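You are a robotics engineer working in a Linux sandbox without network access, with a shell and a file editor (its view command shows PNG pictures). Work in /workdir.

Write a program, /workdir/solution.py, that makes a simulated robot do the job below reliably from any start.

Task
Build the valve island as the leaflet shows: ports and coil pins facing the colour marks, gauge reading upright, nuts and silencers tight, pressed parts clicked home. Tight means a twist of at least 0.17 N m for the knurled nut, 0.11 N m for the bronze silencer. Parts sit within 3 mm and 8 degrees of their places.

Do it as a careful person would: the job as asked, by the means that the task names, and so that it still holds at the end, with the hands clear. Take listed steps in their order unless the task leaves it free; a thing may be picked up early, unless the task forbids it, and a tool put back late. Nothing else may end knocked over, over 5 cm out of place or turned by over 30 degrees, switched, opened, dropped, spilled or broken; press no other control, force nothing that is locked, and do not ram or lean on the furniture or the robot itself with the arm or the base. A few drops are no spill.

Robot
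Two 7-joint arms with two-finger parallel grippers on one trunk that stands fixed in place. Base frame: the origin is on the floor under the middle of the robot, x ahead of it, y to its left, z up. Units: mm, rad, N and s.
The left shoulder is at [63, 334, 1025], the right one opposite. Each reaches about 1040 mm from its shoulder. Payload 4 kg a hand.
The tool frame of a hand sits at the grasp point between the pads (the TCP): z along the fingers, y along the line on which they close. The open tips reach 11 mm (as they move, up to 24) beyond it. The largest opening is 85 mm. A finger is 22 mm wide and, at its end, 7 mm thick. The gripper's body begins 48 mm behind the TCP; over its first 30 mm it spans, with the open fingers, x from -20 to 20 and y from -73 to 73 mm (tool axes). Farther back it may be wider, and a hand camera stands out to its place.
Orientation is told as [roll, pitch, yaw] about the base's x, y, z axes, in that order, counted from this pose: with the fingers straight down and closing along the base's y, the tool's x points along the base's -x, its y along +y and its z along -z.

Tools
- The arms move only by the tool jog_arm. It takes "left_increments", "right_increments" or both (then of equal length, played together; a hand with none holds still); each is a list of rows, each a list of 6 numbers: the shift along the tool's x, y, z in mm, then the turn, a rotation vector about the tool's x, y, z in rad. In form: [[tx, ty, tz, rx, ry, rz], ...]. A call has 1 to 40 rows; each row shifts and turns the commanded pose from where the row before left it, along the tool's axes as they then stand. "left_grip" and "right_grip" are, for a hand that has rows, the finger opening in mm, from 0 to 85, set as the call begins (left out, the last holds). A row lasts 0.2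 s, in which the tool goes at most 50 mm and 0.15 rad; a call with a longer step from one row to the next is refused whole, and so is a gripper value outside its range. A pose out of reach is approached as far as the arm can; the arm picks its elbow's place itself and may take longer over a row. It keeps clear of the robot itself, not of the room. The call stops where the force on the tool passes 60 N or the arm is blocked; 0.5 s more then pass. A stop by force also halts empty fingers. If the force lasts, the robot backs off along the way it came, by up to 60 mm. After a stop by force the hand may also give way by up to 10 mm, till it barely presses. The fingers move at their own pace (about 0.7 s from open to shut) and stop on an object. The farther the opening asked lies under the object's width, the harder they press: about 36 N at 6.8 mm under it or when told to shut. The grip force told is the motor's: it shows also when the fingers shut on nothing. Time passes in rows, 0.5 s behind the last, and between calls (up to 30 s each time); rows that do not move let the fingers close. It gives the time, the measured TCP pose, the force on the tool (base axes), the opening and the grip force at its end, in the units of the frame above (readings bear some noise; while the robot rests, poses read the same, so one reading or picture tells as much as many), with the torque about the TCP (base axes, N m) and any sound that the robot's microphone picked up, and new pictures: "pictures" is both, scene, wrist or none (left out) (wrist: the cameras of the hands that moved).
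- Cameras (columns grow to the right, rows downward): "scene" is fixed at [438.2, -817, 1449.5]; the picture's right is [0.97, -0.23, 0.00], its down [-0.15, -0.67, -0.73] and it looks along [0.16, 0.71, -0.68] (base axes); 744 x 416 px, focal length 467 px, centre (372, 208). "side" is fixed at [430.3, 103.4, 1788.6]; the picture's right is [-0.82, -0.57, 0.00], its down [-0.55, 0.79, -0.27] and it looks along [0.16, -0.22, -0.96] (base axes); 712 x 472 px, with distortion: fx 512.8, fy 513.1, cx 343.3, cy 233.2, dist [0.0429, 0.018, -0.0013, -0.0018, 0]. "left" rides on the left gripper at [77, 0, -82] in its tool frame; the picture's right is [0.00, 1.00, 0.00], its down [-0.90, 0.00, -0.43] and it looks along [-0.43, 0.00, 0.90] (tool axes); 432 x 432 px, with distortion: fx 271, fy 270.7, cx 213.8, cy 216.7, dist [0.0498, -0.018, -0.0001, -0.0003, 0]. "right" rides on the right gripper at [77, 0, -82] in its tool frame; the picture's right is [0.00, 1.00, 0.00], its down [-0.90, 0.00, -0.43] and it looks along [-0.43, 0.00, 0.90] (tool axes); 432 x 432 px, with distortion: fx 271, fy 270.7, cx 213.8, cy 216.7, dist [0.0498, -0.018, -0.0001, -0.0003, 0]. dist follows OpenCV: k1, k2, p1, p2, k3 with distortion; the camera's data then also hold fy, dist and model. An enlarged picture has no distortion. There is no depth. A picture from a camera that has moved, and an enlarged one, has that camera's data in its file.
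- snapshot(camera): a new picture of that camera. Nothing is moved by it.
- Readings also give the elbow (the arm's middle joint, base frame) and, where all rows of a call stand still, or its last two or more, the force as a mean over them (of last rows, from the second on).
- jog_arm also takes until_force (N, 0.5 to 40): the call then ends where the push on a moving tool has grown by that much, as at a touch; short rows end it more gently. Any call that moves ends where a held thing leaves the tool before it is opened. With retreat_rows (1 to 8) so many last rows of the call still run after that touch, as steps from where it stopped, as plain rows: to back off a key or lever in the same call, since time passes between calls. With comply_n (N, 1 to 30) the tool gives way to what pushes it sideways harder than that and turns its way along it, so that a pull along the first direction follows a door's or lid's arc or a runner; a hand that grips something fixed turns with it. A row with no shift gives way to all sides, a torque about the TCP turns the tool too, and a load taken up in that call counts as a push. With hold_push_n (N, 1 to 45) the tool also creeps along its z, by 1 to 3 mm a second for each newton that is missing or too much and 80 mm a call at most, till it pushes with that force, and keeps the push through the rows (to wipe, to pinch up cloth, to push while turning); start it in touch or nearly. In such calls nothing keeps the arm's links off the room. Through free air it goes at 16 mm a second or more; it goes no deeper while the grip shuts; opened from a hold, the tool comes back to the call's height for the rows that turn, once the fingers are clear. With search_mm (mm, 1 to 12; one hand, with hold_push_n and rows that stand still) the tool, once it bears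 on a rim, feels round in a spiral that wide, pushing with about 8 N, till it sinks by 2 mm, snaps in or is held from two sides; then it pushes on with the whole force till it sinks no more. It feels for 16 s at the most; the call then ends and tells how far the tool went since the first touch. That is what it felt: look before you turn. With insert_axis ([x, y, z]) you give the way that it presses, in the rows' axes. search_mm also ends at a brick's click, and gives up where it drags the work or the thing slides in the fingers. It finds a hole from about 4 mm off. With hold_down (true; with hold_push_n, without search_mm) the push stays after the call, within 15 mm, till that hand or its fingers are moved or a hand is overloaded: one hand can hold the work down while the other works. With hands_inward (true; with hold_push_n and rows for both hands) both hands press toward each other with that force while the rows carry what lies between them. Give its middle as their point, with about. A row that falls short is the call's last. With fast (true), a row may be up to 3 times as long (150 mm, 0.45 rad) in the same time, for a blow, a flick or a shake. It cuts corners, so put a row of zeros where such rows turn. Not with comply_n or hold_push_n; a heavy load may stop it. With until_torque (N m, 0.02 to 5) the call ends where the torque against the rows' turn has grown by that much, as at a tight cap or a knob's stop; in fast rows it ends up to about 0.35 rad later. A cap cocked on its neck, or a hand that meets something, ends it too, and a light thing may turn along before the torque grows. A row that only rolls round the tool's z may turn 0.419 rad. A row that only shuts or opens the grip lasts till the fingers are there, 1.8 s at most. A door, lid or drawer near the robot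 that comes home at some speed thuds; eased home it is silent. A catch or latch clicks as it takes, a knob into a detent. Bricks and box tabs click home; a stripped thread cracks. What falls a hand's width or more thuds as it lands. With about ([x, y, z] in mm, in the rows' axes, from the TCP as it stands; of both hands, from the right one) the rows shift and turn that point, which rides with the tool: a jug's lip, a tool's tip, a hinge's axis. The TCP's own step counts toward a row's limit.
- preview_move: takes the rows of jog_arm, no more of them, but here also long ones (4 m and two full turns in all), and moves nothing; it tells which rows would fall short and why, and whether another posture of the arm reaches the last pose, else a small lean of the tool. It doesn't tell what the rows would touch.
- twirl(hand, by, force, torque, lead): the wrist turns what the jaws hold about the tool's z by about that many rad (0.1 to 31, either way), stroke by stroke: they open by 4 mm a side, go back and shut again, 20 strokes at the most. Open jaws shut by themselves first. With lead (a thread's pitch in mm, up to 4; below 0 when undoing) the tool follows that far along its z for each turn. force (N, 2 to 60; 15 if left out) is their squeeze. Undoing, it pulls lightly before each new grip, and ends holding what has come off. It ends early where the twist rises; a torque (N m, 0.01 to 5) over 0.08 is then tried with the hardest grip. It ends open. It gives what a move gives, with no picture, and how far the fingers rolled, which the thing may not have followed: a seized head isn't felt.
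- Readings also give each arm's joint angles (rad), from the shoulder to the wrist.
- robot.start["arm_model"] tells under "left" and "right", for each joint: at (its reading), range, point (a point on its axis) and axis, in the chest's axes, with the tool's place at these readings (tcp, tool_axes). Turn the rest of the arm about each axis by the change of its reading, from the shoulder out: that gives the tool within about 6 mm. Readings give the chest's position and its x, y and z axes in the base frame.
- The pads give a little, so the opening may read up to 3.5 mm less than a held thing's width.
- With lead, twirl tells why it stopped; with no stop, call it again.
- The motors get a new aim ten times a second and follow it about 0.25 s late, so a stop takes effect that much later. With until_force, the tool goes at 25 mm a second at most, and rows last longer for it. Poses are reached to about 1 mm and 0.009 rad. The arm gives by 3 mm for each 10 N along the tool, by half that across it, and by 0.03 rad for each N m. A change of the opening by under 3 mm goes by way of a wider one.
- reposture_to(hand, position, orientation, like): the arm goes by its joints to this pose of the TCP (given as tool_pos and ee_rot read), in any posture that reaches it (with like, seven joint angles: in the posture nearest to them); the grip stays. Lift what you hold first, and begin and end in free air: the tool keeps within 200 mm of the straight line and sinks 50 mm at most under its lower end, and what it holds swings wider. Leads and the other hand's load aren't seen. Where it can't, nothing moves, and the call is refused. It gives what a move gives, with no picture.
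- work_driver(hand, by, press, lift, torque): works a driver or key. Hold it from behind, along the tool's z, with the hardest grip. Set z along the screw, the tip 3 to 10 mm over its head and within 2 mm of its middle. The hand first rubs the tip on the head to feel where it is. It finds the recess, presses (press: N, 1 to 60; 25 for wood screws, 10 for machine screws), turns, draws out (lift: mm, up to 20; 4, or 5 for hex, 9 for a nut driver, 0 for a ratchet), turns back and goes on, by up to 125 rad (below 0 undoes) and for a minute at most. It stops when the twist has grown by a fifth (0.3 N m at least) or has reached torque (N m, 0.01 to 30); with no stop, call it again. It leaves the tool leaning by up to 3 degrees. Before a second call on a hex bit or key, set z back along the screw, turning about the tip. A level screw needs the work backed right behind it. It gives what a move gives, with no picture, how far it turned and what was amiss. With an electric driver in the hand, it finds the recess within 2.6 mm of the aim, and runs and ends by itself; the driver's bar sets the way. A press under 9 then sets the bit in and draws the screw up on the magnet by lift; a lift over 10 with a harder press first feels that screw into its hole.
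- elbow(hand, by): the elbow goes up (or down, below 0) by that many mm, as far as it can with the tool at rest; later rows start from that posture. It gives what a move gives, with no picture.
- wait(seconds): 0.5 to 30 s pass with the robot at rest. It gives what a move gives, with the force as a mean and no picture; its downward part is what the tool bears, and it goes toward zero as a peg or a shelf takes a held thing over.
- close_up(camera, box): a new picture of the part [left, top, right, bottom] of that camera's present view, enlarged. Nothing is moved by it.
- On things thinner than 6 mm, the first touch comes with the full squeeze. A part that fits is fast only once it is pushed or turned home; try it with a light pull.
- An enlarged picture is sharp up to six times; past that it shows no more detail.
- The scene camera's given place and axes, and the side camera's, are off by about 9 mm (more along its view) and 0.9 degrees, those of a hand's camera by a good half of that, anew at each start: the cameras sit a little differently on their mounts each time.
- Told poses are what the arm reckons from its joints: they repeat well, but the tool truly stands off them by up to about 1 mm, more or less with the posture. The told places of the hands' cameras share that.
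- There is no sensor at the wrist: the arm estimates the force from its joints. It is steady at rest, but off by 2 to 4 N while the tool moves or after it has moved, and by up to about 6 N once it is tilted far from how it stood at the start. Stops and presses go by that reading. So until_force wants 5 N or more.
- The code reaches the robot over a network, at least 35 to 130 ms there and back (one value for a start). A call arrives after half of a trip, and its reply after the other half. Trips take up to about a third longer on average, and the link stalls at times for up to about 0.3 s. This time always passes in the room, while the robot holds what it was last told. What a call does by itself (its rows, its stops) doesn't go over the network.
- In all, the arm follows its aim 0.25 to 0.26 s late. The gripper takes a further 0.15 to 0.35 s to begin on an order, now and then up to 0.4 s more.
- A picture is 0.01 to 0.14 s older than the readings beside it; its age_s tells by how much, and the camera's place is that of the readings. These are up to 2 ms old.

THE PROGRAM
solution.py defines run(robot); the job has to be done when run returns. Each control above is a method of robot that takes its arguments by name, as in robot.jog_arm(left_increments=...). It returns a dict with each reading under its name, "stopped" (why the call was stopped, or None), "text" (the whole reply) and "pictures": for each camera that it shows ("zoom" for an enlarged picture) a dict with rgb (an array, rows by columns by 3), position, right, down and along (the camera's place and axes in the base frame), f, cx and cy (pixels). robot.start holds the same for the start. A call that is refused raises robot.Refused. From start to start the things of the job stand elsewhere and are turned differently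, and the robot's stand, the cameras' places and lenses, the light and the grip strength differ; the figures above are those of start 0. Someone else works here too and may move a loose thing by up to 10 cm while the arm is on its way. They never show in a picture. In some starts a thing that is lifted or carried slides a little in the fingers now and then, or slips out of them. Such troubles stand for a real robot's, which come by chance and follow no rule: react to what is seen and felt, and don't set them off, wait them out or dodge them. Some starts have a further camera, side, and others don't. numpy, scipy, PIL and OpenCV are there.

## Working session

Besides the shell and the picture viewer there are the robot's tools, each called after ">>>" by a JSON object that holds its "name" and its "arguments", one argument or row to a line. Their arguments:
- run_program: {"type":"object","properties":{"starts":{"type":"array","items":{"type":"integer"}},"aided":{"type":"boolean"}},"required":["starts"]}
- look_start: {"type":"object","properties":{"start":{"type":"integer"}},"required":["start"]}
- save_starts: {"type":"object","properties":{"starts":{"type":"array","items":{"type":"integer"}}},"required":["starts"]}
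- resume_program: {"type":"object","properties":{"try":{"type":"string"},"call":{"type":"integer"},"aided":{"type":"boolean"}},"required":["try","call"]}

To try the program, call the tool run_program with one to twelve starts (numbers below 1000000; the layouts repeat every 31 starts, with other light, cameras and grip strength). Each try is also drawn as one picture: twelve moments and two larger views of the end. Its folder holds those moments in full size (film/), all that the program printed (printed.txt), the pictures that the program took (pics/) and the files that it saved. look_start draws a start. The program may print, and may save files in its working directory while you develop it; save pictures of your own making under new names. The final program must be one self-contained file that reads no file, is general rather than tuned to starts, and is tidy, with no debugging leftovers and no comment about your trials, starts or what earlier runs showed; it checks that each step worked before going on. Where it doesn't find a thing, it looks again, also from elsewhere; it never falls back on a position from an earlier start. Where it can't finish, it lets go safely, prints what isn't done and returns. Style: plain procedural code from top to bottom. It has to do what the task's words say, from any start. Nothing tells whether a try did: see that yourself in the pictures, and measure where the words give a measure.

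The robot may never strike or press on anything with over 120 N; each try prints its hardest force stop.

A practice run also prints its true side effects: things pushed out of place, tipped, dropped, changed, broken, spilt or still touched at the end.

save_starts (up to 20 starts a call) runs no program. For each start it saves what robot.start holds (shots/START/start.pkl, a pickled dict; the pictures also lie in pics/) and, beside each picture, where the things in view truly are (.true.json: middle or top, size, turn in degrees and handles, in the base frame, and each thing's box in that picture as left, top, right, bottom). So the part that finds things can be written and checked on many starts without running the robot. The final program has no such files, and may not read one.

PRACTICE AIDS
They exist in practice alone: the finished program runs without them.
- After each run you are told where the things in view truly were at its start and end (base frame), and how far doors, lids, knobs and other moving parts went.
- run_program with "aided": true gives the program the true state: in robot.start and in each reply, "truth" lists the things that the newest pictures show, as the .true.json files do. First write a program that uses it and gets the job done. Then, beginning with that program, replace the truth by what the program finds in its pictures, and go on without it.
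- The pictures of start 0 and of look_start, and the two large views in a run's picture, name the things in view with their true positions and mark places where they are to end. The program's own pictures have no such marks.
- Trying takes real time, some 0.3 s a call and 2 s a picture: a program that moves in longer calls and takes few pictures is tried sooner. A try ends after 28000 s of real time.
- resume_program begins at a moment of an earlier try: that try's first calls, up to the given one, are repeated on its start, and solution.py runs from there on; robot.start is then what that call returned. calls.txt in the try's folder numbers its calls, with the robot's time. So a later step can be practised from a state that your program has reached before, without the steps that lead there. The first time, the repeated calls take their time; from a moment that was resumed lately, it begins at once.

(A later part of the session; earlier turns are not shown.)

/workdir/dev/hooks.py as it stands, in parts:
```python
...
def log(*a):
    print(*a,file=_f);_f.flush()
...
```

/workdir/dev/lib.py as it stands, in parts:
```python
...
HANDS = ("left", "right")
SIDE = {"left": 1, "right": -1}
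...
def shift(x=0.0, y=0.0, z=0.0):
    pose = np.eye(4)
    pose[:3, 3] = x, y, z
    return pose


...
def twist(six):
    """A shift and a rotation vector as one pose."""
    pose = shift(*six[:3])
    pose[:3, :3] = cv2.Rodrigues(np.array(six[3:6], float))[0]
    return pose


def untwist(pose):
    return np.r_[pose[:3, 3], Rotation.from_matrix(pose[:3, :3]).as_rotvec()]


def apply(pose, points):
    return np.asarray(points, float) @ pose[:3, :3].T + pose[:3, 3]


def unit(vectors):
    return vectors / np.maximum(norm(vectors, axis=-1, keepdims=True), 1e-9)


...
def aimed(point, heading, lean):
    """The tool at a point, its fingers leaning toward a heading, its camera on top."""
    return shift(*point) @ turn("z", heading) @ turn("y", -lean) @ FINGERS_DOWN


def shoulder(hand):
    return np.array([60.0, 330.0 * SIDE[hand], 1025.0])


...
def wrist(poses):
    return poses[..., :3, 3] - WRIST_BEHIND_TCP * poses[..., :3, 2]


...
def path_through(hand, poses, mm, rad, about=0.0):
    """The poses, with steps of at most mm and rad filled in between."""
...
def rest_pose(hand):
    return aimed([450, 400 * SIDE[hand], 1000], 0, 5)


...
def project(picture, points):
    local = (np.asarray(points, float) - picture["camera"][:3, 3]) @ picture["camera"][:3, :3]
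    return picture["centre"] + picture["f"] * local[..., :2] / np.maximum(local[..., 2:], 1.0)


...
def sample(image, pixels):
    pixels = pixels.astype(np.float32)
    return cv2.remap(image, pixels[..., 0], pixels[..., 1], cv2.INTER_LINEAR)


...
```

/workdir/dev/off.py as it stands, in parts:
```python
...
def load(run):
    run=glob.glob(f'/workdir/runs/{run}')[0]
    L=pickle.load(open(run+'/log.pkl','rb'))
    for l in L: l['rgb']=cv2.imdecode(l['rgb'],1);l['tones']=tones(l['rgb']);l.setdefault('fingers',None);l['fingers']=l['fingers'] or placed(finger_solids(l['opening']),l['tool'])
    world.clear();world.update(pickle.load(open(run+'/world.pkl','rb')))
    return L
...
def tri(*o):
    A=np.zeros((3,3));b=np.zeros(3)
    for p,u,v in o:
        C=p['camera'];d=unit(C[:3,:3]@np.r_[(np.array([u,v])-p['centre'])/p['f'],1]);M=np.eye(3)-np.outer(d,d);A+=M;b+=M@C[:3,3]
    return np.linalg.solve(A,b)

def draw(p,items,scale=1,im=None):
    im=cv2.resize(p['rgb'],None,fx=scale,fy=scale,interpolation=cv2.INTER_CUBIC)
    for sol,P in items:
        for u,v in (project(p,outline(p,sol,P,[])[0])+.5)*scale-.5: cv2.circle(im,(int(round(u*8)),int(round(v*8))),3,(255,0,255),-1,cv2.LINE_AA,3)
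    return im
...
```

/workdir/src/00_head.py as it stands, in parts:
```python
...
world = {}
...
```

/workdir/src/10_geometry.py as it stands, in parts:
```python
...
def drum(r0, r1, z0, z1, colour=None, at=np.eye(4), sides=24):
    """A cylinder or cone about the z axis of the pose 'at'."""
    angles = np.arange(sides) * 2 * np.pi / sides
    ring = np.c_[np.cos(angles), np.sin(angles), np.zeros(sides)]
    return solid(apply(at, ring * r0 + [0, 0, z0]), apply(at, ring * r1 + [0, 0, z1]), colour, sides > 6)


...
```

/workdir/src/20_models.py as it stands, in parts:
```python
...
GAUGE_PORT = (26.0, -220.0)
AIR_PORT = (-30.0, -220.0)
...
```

```bash
cd /workdir && cat > dev/kin.py <<'E'
import pickle,numpy as np,sys
sys.path.insert(0,'/workdir/dev')
from lib import *
M=pickle.load(open('/workdir/shots/0/start.pkl','rb'))['arm_model']
def fk(h,q,all=False):
    m=M[h];T=shift(0,0,1024.8);P=[]
    for i in range(7):
        p=np.array(m['point'][i]);P.append(apply(T,p))
        T=T@shift(*p)@twist(np.r_[0,0,0,np.array(m['axis'][i])*(q[i]-m['at'][i])])@shift(*-p)
    E=shift(*m['tcp']);E[:3,:3]=np.array(m['tool_axes']).T
    return (T@E,np.array(P)) if all else T@E
def swivel(h,q):
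    T,P=fk(h,q,True);s=shoulder(h);a=unit(wrist(T)-s);up=unit(np.array([0,0,1.])-a*a[2]);out=np.cross(up,a)*SIDE[h]
    return np.degrees(np.arctan2((P[3]-s)@out,(P[3]-s)@up))
def ik(h,T,q,sw=None):
    def f(q):
        e=untwist(inv(T)@fk(h,q))*[1,1,1,300,300,300]
        return np.r_[e,swivel(h,q)-sw] if sw is not None else e
    q=np.array(q,float)
    for _ in range(30):
        e=f(q)
        if norm(e)<0.05:break
        J=np.array([(f(q+1e-5*d)-e)/1e-5 for d in np.eye(7)]).T
        dq=-J.T@np.linalg.solve(J@J.T+100*np.eye(len(e)),e);q+=dq*min(1,0.3/abs(dq).max())
    return q
E
cat > /tmp/a.py <<'E'
import sys,re;sys.path.insert(0,'/workdir/dev')
from kin import *
np.set_printoptions(suppress=True,precision=2,linewidth=200)
for run in ('012_start1','012_start3'):
  for h in HANDS:
    out=[]
    for l in open(f'/workdir/runs/{run}/log.txt'):
        if l.startswith('== STEP'): out.append('|')
        m=re.search(r"#(\d+) (\S+) \{'(left|right)'.* q \[([^]]*)\]",l)
        if m and m[3]==h and ('travel' in m[2] or 'calib' in m[2] or 'survey' in m[2] or 'park' in m[2]):
            q=[float(x) for x in m[4].split()]
            out.append(f"{swivel(h,q):.0f}"+('s' if q[1]<0 else '')+('w' if q[5]<0 else '')+('P' if 'park' in m[2] else ''))
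    print(run,h,' '.join(out))
for h in HANDS:
  for sw in (35,45,55):
    print(h,sw,ik(h,rest_pose(h),[-0.83,0.64,-1.54,1.58,0.64,1.54,0],sw))
E
python3 /tmp/a.py
```

```text
012_start1 left -0P 7 32 13 -7w -51 -19 -26 -19 -6 -20 -7P | -38 -34 -16 -15 | -22 -24 -18 -16 | -39 -39 7 7 | -3P | | -7 -7 -12 -15 | -14 -11 -12 -16 | -3P | -21 -11 32 4P 4P | 1 1 2 5 1 1 -7 24 | 5 5 -12 20 | 3P | | | | |
012_start1 right 4P 11 42 22 -6w -43 -15 -15 -10 -5 -15 | -6P | | | 11 6 -22 -30 | -56 -48 -27 -30 | -18P | | -8 -13 -44 -41 | -18P -11 -16 -42 -41 | -21P | | -10 -17 24w 68w | 69w 69w 67w 80w | 85w 85w 82w 87w | 89w 86w 87w 78w | 62w 66w 88w 87w | 66w 71w 76w 78w 81w 86w 74w 78w 86w 70w 74w 86w 70w 74w 82w 71wP
012_start3 left -0P 1 36 13 1w -60 -24 -32 -28 5s 20s 8sP 30s 13s 38s 44s | 66s 55s 51s 81s | 105s 105s 96s 112s 105s 96s 106s 105s 96s 106s 105s 96s 106s 81sP
012_start3 right 14P 20 50 20 -30w -27 -6 -2 -3 1 -11 -30 -24 -9 -21 -9 -1 -3 -9 -7P | |
left 35 [-1.09  0.5  -1.31  1.77  0.53  1.19 -0.36]
left 45 [-1.12  0.61 -1.47  1.77  0.67  1.27 -0.49]
left 55 [-1.12  0.73 -1.6   1.77  0.78  1.37 -0.61]
right 35 [-1.09  0.5  -1.31  1.77  0.53  1.19 -0.36]
right 45 [-1.12  0.61 -1.47  1.77  0.67  1.27 -0.49]
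right 55 [-1.12  0.73 -1.6   1.77  0.78  1.37 -0.61]
```

```bash
cd /workdir && head -c 1500 runs/012_start1/calls.txt; echo; wc runs/012_start1/calls.txt; grep -c . runs/012_start9/log.txt; grep "== STEP" runs/012_start9/log.txt | tail -3; grep -m3 "fall short" runs/012_start9/log.txt | cut -c1-300
```

```text
1 5.8 s jog_arm
2 11.5 s jog_arm
3 14.6 s jog_arm
4 14.7 s close_up
5 16.7 s jog_arm
6 16.8 s close_up
7 19.3 s jog_arm
8 19.4 s close_up
9 21.6 s jog_arm
10 21.6 s close_up
11 23.4 s jog_arm
12 23.4 s close_up
13 26.4 s jog_arm
14 26.5 s close_up
15 28.7 s jog_arm
16 28.7 s close_up
17 30.7 s jog_arm
18 30.7 s close_up
19 32.7 s jog_arm
20 32.8 s close_up
21 34.7 s jog_arm
22 34.8 s close_up
23 36.8 s jog_arm
24 36.8 s close_up
25 39.2 s jog_arm
26 42.5 s jog_arm
27 42.6 s close_up
28 45.1 s jog_arm
29 45.2 s close_up
30 47.4 s jog_arm
31 47.4 s close_up
32 49.2 s jog_arm
33 49.3 s close_up
34 52.3 s jog_arm
35 52.4 s close_up
36 54.5 s jog_arm
37 54.6 s close_up
38 56.5 s jog_arm
39 56.5 s close_up
40 58.5 s jog_arm
41 58.5 s close_up
42 60.7 s jog_arm
43 60.8 s close_up
44 62.9 s jog_arm
45 63.0 s close_up
46 72.4 s jog_arm
47 72.5 s preview_move
48 75.5 s jog_arm
49 75.5 s close_up
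50 77.1 s preview_move
51 78.7 s jog_arm
52 78.7 s close_up
53 83.0 s jog_arm
54 84.6 s jog_arm
55 87.8 s jog_arm
56 87.9 s close_up
57 89.9 s jog_arm
58 92.0 s jog_arm
59 93.1 s jog_arm
60 94.3 s jog_arm
61 94.5 s preview_move
62 96.1 s jog_arm
63 96.1 s close_up
64 96.7 s preview_move
65 98.8 s jog_arm
66 98.9 s close_up
67 100.4 s preview_move
68 102.0 s jog_arm
69 102.0 s close_up
70 106.2 s jog_arm
71 107.6 s jog_arm
72 110.6 s jog_arm
73 110.7 s close_up
74 112.7 s jog_arm
75 114.7 s jog_arm
76 115.6 s jog_arm
77 116.7 s jog_arm
78 116.9 s preview_move
79 118.6 s jog_arm
80 118.6 s close_
  559  2236 11502 runs/012_start1/calls.txt
1013
== STEP 5 coil call 147 t 225.8 real 299 parts 17
== STEP 6 coil call 185 t 278.5 real 368 parts 17
== STEP 7 coil call 203 t 306.3 real 404 parts 17
  #64 fetch/look_at/in_reach preview_move ['left hand would fall short: row 12 (row 12: joint 1 at its end (1 is at the shoulder); short by 4.0 mm and 0.052 rad; another posture of the arm reaches the las']
  #85 fetch/in_reach preview_move ['left hand would fall short: row 11, 12 (row 11: joint 1 at its end (1 is at the shoulder); short by 22.0 mm and 0.07 rad; another posture of the arm reaches the']
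  #86 fetch/in_reach preview_move ['left hand would fall short: row 11, 12 (row 11: joint 1 at its end (1 is at the shoulder); short by 21.0 mm and 0.07 rad; another posture of the arm reaches the']
```

View /workdir/runs/012_start1/film.png

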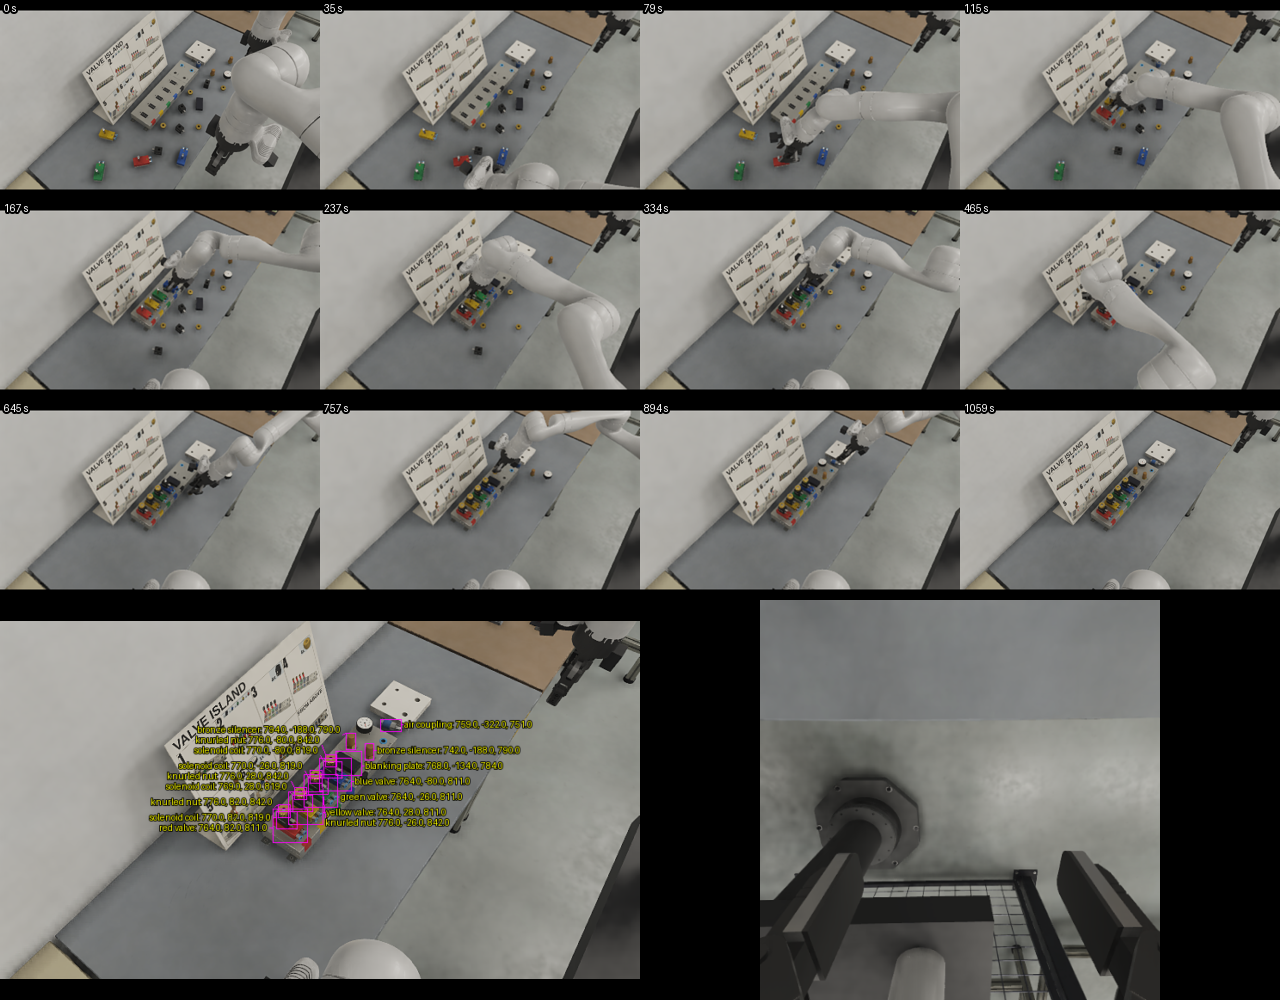

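```bash
cd /workdir && cat dev/mont.py && cat > /tmp/a.py <<'E'
import sys;sys.path.insert(0,'/workdir/dev')
from off import *
L=load('012_start1')
for i in range(86,97): print(i,L[i]['tag'],L[i]['call'],L[i]['rgb'].shape,round(L[i]['f']))
ims=[cv2.resize(L[i]['rgb'],(520,520),interpolation=cv2.INTER_AREA) for i in (87,88,89,90,93,94)]
cv2.imwrite('/workdir/pics/m.png',np.vstack([np.hstack(ims[:3]),np.hstack(ims[3:])])[...,::-1])
E
python3 /tmp/a.py
```

```text
import sys
from PIL import Image, ImageDraw
def mont(files,out,cols=3,scale=1.0):
    ims=[Image.open(f).convert('RGB') if isinstance(f,str) else Image.fromarray(f) for f in files]
    ims=[i.resize((int(i.size[0]*scale),int(i.size[1]*scale)),Image.LANCZOS) for i in ims]
    W=max(i.size[0] for i in ims);H=max(i.size[1] for i in ims)
    m=Image.new('RGB',(W*min(cols,len(ims)),H*((len(ims)+cols-1)//cols)))
    for k,i in enumerate(ims):
        if isinstance(files[k],str): ImageDraw.Draw(i).text((2,2),files[k].split('/')[-1][:-4],fill=(255,255,0))
        m.paste(i,((k%cols)*W,(k//cols)*H))
    m.save(out)
if __name__=='__main__':
    mont(sys.argv[3:],'/workdir/pics/m.png',int(sys.argv[1]),float(sys.argv[2]))
86 look_at 485 (432, 432, 3) 683
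87 look_at 488 (432, 432, 3) 277
88 pick_up 492 (432, 432, 3) 587
89 lead_in 496 (432, 432, 3) 393
90 look_at 504 (432, 432, 3) 679
91 look_at 507 (432, 432, 3) 277
92 pick_up 510 (432, 432, 3) 620
93 look_at 517 (432, 432, 3) 277
94 look_at 520 (432, 432, 3) 277
95 look_at 525 (432, 432, 3) 277
96 look_at 528 (432, 432, 3) 277
```

View /workdir/pics/m.png

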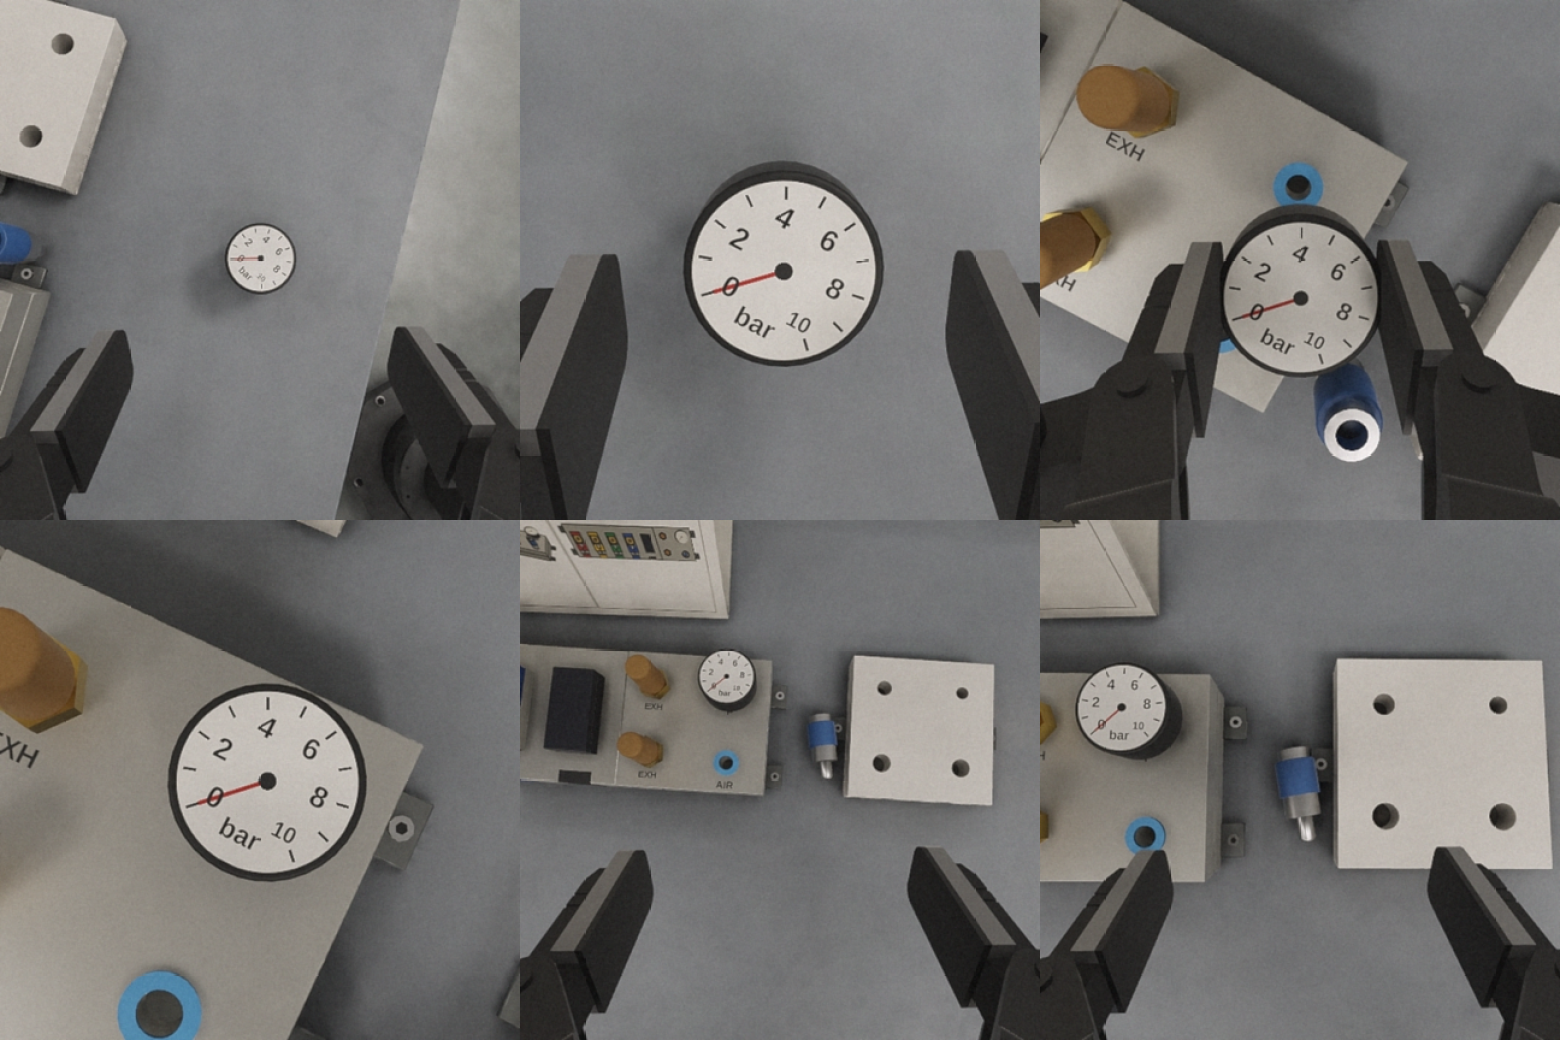

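```bash
cd /workdir && cat > /tmp/a.py <<'E'
import sys;sys.path.insert(0,'/workdir/dev')
from off import *
L=load('012_start1')
def hub(p,u,v):
    u,v=u*432/520,v*432/520
    g=p['rgb'].astype(float).max(2)
    r=max(3,int(3.2*p['f']/150))
    for _ in range(4):
        yy,xx=np.mgrid[:432,:432];m=(np.hypot(xx-u,yy-v)<r)*np.clip(130-g,0,None)
        u,v=(m*xx).sum()/m.sum(),(m*yy).sum()/m.sum()
    return p,u,v
a=tri(hub(L[87],260,258),hub(L[88],783-520,271));print('loose',a)
o=[hub(L[90],267,781-520),hub(L[93],726-520,676-520),hub(L[94],1121-1040,707-520)]
b=tri(*o);print('fitted',b,apply(inv(world['manifold']['right']),b))
for p,c in ((L[88],a),(L[90],b)):
    ang=np.radians(np.arange(0,360,3))[:,None];r=np.arange(16,23,.2)
    pr=sample(p['rgb'].astype(np.float32),project(p,c+np.dstack([r*np.cos(ang),r*np.sin(ang),0*r*ang]))).mean(2)
    print(dict(zip(np.round(r,1),np.median(pr,0).round())))
ims=[]
for i,p in enumerate(L[:88]):
    l=apply(inv(p['camera']),a-[0,0,18]);uv=project(p,a-[0,0,18])
    d=unit(a-p['camera'][:3,3])
    if l[2]>0 and (uv>25).all() and (uv<407).all(): print(i,round(p['f']/l[2],2),round(np.degrees(np.arccos(-d[2]))))
st=pickle.loads(L[95]['state'])
for q in st['parts']:
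    if not q['fitted']: print(q['kind'],q['pose'],q['score'])
E
python3 /tmp/a.py; awk '/^  #/{n=substr($1,2)+0} n>=493&&n<=504' runs/012_start1/log.txt | cut -c1-260
```

```text
loose [ 588.51 -329.92  779.99]
fitted [ 794.4  -245.64  804.45] [  26.4  -219.86   28.51]
{np.float64(16.0): np.float32(198.0), np.float64(16.2): np.float32(198.0), np.float64(16.4): np.float32(198.0), np.float64(16.6): np.float32(198.0), np.float64(16.8): np.float32(198.0), np.float64(17.0): np.float32(198.0), np.float64(17.2): np.float32(198.0), np.float64(17.4): np.float32(198.0), np.float64(17.6): np.float32(199.0), np.float64(17.8): np.float32(200.0), np.float64(18.0): np.float32(188.0), np.float64(18.2): np.float32(128.0), np.float64(18.4): np.float32(63.0), np.float64(18.6): np.float32(48.0), np.float64(18.8): np.float32(46.0), np.float64(19.0): np.float32(47.0), np.float64(19.2): np.float32(46.0), np.float64(19.4): np.float32(50.0), np.float64(19.6): np.float32(55.0), np.float64(19.8): np.float32(70.0), np.float64(20.0): np.float32(96.0), np.float64(20.2): np.float32(101.0), np.float64(20.4): np.float32(100.0), np.float64(20.6): np.float32(101.0), np.float64(20.8): np.float32(103.0), np.float64(21.0): np.float32(105.0), np.float64(21.2): np.float32(106.0), np.float64(21.4): np.float32(108.0), np.float64(21.6): np.float32(111.0), np.float64(21.8): np.float32(113.0), np.float64(22.0): np.float32(114.0), np.float64(22.2): np.float32(118.0), np.float64(22.4): np.float32(117.0), np.float64(22.6): np.float32(117.0), np.float64(22.8): np.float32(117.0)}
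{np.float64(16.0): np.float32(187.0), np.float64(16.2): np.float32(187.0), np.float64(16.4): np.float32(188.0), np.float64(16.6): np.float32(188.0), np.float64(16.8): np.float32(188.0), np.float64(17.0): np.float32(188.0), np.float64(17.2): np.float32(188.0), np.float64(17.4): np.float32(188.0), np.float64(17.6): np.float32(190.0), np.float64(17.8): np.float32(190.0), np.float64(18.0): np.float32(152.0), np.float64(18.2): np.float32(79.0), np.float64(18.4): np.float32(43.0), np.float64(18.6): np.float32(41.0), np.float64(18.8): np.float32(42.0), np.float64(19.0): np.float32(43.0), np.float64(19.2): np.float32(42.0), np.float64(19.4): np.float32(40.0), np.float64(19.6): np.float32(55.0), np.float64(19.8): np.float32(98.0), np.float64(20.0): np.float32(127.0), np.float64(20.2): np.float32(129.0), np.float64(20.4): np.float32(127.0), np.float64(20.6): np.float32(127.0), np.float64(20.8): np.float32(128.0), np.float64(21.0): np.float32(128.0), np.float64(21.2): np.float32(127.0), np.float64(21.4): np.float32(127.0), np.float64(21.6): np.float32(128.0), np.float64(21.8): np.float32(128.0), np.float64(22.0): np.float32(129.0), np.float64(22.2): np.float32(128.0), np.float64(22.4): np.float32(129.0), np.float64(22.6): np.float32(128.0), np.float64(22.8): np.float32(129.0)}
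18 0.99 30
19 0.99 26
49 1.56 31
71 1.54 24
79 1.43 29
83 1.41 17
87 1.37 5
coupling [[  -0.     -0.17    0.99  734.35]
 [  -0.      0.99    0.17 -325.2 ]
 [  -1.      0.     -0.    751.5 ]
 [   0.      0.      0.      1.  ]] 0.5297455546761917
  #493 fetch/pick_up/feel_way {'right': 9, 'until_force': 10} t 836.3 [588.9, -326.9, 787.5] -89/20 F [0.5, -2.8, 1.1] M 0.12 w 54.0 0.1 q [-0.4  1.3 -1.3  1.5 -1.7 -1.6  0.5] el 1158  
  #494 fetch/pick_up/set_fingers {'right': 1, 'right_grip': 0.0} t 838.1 [588.9, -327.1, 787.7] -89/20 F [-0.2, -2.5, -0.6] M 0.12 w 39.5 38.8 q [-0.4  1.3 -1.2  1.5 -1.7 -1.6  0.5] el 1158  
  #495 carry/travel/move {'right': 25} t 843.8 [773.5, -257.7, 842.7] 30/20 F [0.5, -0.7, -0.7] M 0.0 w 39.2 38.3 q [-0.4  1.4 -1.6  1.1 -1.6 -1.3  3. ] el 1097  
  #496 fit_load/lead_in close_up pic89
>> in hand gauge 0.84 [ 0.28  0.63 -8.77] [0.02 1.51 0.  ]
>> manifold 0.41 0.66 [-0.07  0.38  0.06]
  #497 fit_load/lead_in/move {'right': 3} t 845.4 [790.4, -247.6, 837.8] 26/21 F [0.3, -1.3, -1.0] M 0.05 w 39.2 39.2 q [-0.4  1.4 -1.6  1.  -1.6 -1.3  2.9] el 1092  
>> above [ 0.17  0.07 18.14 -0.    0.    0.01]
  #498 fit_load/lead_in/feel_way {'right': 9, 'until_force': 6} t 847.2 [790.3, -248.2, 829.4] 26/21 F [0.4, -1.8, -1.1] M 0.02 w 39.2 38.2 q [-0.4  1.4 -1.6  1.  -1.6 -1.3  2.9] el 1088 STOP ["stopped in row 6 (right hand): the force on the tool changed by as
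>> touch [ 0.07 -0.53  9.74 -0.    0.    0.01]
  #499 fit_load/lead_in {'right': 3, 'hold_push_n': 8, 'search_mm': 3, 'insert_axis': [-0.4, -0.0, 0.9]} t 849.5 [790.3, -248.0, 817.1] 26/21 F [0.1, -1.5, 0.0] M 0.21 w 39.2 38.1 q [-0.4  1.4 -1.6  1.  -1.6 -1.3  2.9] el 1082 STOP ['the right tool went since 
>> search [-0.07 -0.17 -2.56 -0.    0.    0.  ]
  #500 fit_load/let_go/set_fingers {'right': 1, 'right_grip': 54.0} t 850.6 [790.3, -248.0, 817.0] 26/21 F [0.6, -1.3, -0.4] M 0.18 w 54.0 0.0 q [-0.4  1.4 -1.6  1.  -1.6 -1.3  2.9] el 1082  
  #501 fit_load/let_go/move {'right': 3} t 851.8 [790.5, -248.3, 897.9] 26/21 F [1.3, -2.2, -2.3] M 0.1 w 54.0 0.1 q [-0.3  1.3 -1.6  1.  -1.7 -1.4  3. ] el 1130  
  #502 fit_load/look_at/in_reach preview_move ['every row is in reach']
  #503 look_at/travel/move {'right': 3, 'right_grip': 85.0} t 853.2 [757.7, -262.6, 865.3] 26/30 F [0.8, -1.0, 0.1] M 0.02 w 84.8 0.1 q [-0.6  1.4 -1.6  1.4 -1.5 -1.2  2.7] el 1104  
  #504 fit_load/look_at close_up pic90
>> sits gauge 0.93 [ 0.4  -0.29 -1.76] [-0.04  0.22 -2.  ]
== STEP 16 coupling call 504 t 853.2 real 1165 parts 17
```

```bash
cd /workdir && cat > dev/drift.py <<'E'
import sys,re;sys.path.insert(0,'/workdir/dev')
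from kin import *
np.set_printoptions(suppress=True,precision=1,linewidth=200)
def jac(h,q):
    m=M[h];T=shift(0,0,1024.8);P=[];A=[]
    for i in range(7):
        p=np.array(m['point'][i]);P.append(apply(T,p));A.append(T[:3,:3]@m['axis'][i])
        T=T@shift(*p)@twist(np.r_[0,0,0,np.array(m['axis'][i])*(q[i]-m['at'][i])])@shift(*-p)
    E=shift(*m['tcp']);E[:3,:3]=np.array(m['tool_axes']).T;T=T@E;A=np.array(A)
    return T,np.r_[np.cross(A,T[:3,3]-np.array(P)).T/1000,A.T*.3]
def step(h,q,G):
    for _ in range(4):
        T,J=jac(h,q);e=np.r_[(G[:3,3]-T[:3,3])/1000,.3*cv2.Rodrigues(G[:3,:3]@T[:3,:3].T)[0].ravel()]
        q=q+J.T@np.linalg.solve(J@J.T+1e-4*np.eye(6),e)
    return q
run='012_start1'
for h in HANDS:
  seq=[]
  for l in open(f'/workdir/runs/{run}/log.txt'):
    if l.startswith('== STEP'): seq.append(None)
    m=re.search(r"#(\d+) (\S+) \{'(left|right)'.* t [\d.]+ \[([^]]*)\] (-?\d+)/(-?\d+).* q \[([^]]*)\]",l)
    if m and m[3]==h: seq.append((m[2],aimed(eval(m[4]),int(m[5]),int(m[6])),np.array([float(x) for x in m[7].split()])))
  for sw in (None,30,45):
    Q=ik(h,rest_pose(h),[-0.83,0.64,-1.54,1.58,0.64,1.54,0],sw) if sw else seq[0][2]
    q=Q;T=seq[0][1];out=[];mx=np.zeros(7)
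    for s in seq[1:]:
        if s is None: out.append('|');continue
        for G in path_through(h,[T,s[1]],20,0.1)[1:]: q=step(h,q,G);mx=np.maximum(mx,abs(q))
        T=s[1]
        if any(k in s[0] for k in('travel','calib','survey','park')): out.append(f"{swivel(h,q):.0f}"+('s' if q[1]<0 else '')+('w' if q[5]<0 else '')+('P' if 'park' in s[0] else ''))
        if sw and 'park' in s[0]: q=Q
    print(h,sw,mx,' '.join(out))
E
python3 dev/drift.py
```

```text
left None [1.2 1.2 1.  2.1 0.5 1.1 1.1] 3 33 12 -8w -51 -20 -27 -21 -8 -19 -9P | -37 -37 -16 -16 | -24 -25 -19 -19 | -40 -40 11 11 | -3P | | -5 -4 -11 -13 | -13 -9 -11 -14 | -3P | -21 -12 33 5P 5P | 3 3 2 8 3 3 -4 26 | 6 5 -12 17 | 2P | | | | |
left 30 [1.1 1.4 1.3 2.  2.3 1.2 2.2] 41 66 42 24 23 34 40 26 23 39 29P | 21 21 33 33 | 31 33 34 34 | 23 23 65 64 | 33P | | 29 39 38 29 | 20 29 38 29 | 26P | 21 27 68 36P 30P | 25 26 31 34 25 26 29 53 | 19 15 25 48 | 24P | | | | |
left 45 [1.1 1.4 1.5 2.  2.2 1.3 2.2] 50 73 51 36 37 47 51 38 38 53 47P | 30 30 41 41 | 39 41 41 42 | 31 31 71 70 | 42P | | 41 49 48 40 | 32 39 48 39 | 39P | 30 36 73 45P 45P | 40 41 43 45 39 40 42 62 | 37 38 41 60 | 40P | | | | |
right None [1.2 1.3 1.2 2.3 2.8 1.5 3.3] 10 41 19 -5w -46 -14 -17 -11 -5 -14 | -7P | | | 11 6 -28 -27 | -57 -50 -28 -25 | -12P | | -4 -6 -41 -40 | -17P -9 -13 -45 -43 | -22P | | -12 -17 19w 16w | 15w 13w 17w 13w | 5w 2w 14w 7w | 5w 18w 21w 7w | -5w -3w 36w 32w | -3w 1w 6w 15w 13w 36w -2w 15w 38w 1w 16w 39w 3w 18w 41w 23wP
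right 30 [1.2 1.4 1.4 2.3 2.4 1.5 2.2] 40 67 43 32 29 41 45 27 39 51 | 39P | | | 74 68 38 30 | 19 22 38 29 | 30P | | 79 72 43 34 | 33P 72 65 39 30 | 28P | | -7w -12w 13 9 | 12 11 10 6 | 4 2 8 0 | 3 13 14 -0 | -13 -12 28 26 | -14 -9 -3 10 8 30 -11 10 32 -8 11 34 -5 13 36 18P
right 45 [1.3 1.5 1.6 2.2 2.3 1.5 2.3] 50 75 53 40 39 49 53 37 50 60 | 50P | | | 83 78 51 44 | 35 38 51 44 | 48P | | 89 83 58 50 | 54P 83 76 53 46 | 49P | | 31 35 45 43 | 39 40 43 40 | 26 27 40 36 | 29 38 42 30 | 20 22 58 53 | 26 31 34 37 36 54 27 36 54 26 35 53 26 34 53 37P
```

```bash
cd /workdir && cat dev/tplan.py dev/tsurv.py && cat > /tmp/a.py <<'E'
import sys;sys.path.insert(0,'/workdir/dev')
from off import *
L=load('012_start1')
for i,port in ((89,GAUGE_PORT),(90,AIR_PORT)):
    p=L[i];c=apply(world['manifold']['right'],[*port,1.5])
    ang=np.radians(np.arange(0,360,3))[:,None];r=np.arange(3,11,.25)
    pr=sample(p['rgb'].astype(np.float32),project(p,c+np.dstack([r*np.cos(ang),r*np.sin(ang),0*r*ang])))@[-1,0,1]
    print(' '.join(f'{a}:{b:.0f}' for a,b in zip(r,np.median(pr,0))))
ims=[]
a=np.array([588.5,-329.9,740])
for i in (49,71,79):
    p=L[i];u,v=project(p,a+[0,0,20]).astype(int)
    im=draw(p,[([drum(19.7,19.7,22,40),drum(7,7,14,22),drum(4,4,0,14)],shift(*a))],6)
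    ims.append(np.pad(im,((240,240),(240,240),(0,0)))[v*6:v*6+480,u*6:u*6+480])
cv2.imwrite('/workdir/pics/m.png',np.hstack(ims)[...,::-1])
E
python3 /tmp/a.py; ls pics | head -50
```

```text
import sys;sys.path.insert(0,'dev')
from off import *
D=pickle.load(open('dev/surv.pkl','rb'))
ST=[(c+' valve',0,y,0) for c,y in zip(VALVE_COLOURS,STATIONS)]+[('plate',0,-108,0)]+[('coil',8,y,28) for y in STATIONS[:4]]+[('nut',8,y,58) for y in STATIONS[:4]]+[('silencer',*p,-7.7) for p in EXHAUST_PORTS]+[('gauge',*GAUGE_PORT,-12),('coupling',*AIR_PORT,-12)]
def hl(T): h=heading_of(T);return f"{h:.0f}/{np.degrees(np.arcsin((turn('z',-h)@T)[0,2])):.0f}"
for s in map(int,sys.argv[1:]):
    L,w=D[s];world.clear();world.update(w);world['parts']=[]
    S=[l for l in L if l['tag']=='survey']
    for l in S: take_stock(l,False)
    for l in S:
        if any(len(parts_of(k))<COUNT[k] for k in SOLIDS): take_stock(l)
    t=time.time();o=[]
    for k,x,y,z in ST:
        goal=world['bench']@shift(x,y,z)
        c=[(plan_legs(p,goal),p) for p in parts_of(k) if not p['fitted']]
        c=[(l[0],p) for l,p in c if l]
        if not c: o.append(k+' NONE');continue
        l,p=min(c,key=lambda a:a[0]['cost'])
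        o.append(f"{k[:6]} {l['hand'][0]} c{l['cost']:.1f} w{l['grasp']['width']:.0f}+{l['opening']-l['grasp']['width']:.0f}/{l['release']-l['grasp']['width']:.0f} {hl(l['from'])}>{hl(l['to'])} h{route(l['hand'],l['from'],l['to'],30)[0][2,3]:.0f}"+('' if l['last'] else ' STAGE'))
        p.update(pose=goal,fitted=True)
    print(s,round(time.time()-t),'s',' | '.join(o))
import sys;sys.path.insert(0,'dev')
from off import *
D=pickle.load(open('dev/surv.pkl','rb'))
lib.DBG=len(sys.argv)==2
for s in map(int,sys.argv[1:]):
    L,w=D[s];world.clear();world.update(w);world['parts']=[];t=time.time()
    S=[l for l in L if l['tag']=='survey']
    for i,l in enumerate(S):
        if lib.DBG: print('pic',i)
        take_stock(l,False)
    for l in S:
        if any(sum(p['score']>SURE_SCORE for p in parts_of(k))<COUNT[k] for k in SOLIDS): take_stock(l)
    print('start',s,round(time.time()-t),'s',len(world['parts']));T=[tpose(t) for t in truth(s)];o=[]
    for p in world['parts']:
        c=[(norm(P[:2,3]-apply(p['pose'],[0,0,26 if p['kind']=='coupling' else 22])[:2]),k,P) for k,P in T if k==p['kind']]
        d,k,P=min(c,key=lambda a:a[0]) if c else (0,0,np.eye(4))
        if d>2.5 or p['score']<.4 or p['level']>741 or tilt_of(p['pose'])>1: o.append(f"{p['kind']} {p['score']:.2f} e{p['dbg'][0]:.2f} t{tilt_of(p['pose']):.0f} d{d:.1f}"+('' if p['kind'] in ROUND else f" a{np.degrees(untwist(inv(P)@p['pose'])[5]):.0f}"))
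    print(' | '.join(o))
    mont([draw(l,[(SOLIDS[p['kind']],p['pose']) for p in world['parts']]) for l in S],f'pics/s{s}.png',4)
3.0:-2 3.25:-1 3.5:3 3.75:10 4.0:21 4.25:36 4.5:52 4.75:61 5.0:69 5.25:76 5.5:79 5.75:81 6.0:82 6.25:83 6.5:82 6.75:82 7.0:82 7.25:81 7.5:79 7.75:76 8.0:66 8.25:52 8.5:35 8.75:19 9.0:4 9.25:-2 9.5:-4 9.75:-6 10.0:-8 10.25:-10 10.5:-10 10.75:-10
3.0:-6 3.25:-6 3.5:-6 3.75:-6 4.0:-6 4.25:-5 4.5:-4 4.75:0 5.0:14 5.25:39 5.5:48 5.75:65 6.0:78 6.25:87 6.5:89 6.75:89 7.0:89 7.25:89 7.5:89 7.75:89 8.0:89 8.25:89 8.5:88 8.75:87 9.0:82 9.25:65 9.5:37 9.75:10 10.0:0 10.25:0 10.5:-2 10.75:-8
m.png
m1.png
m2.png
ma.png
s0.png
s14.png
s15.png
s4.png
s5.png
```

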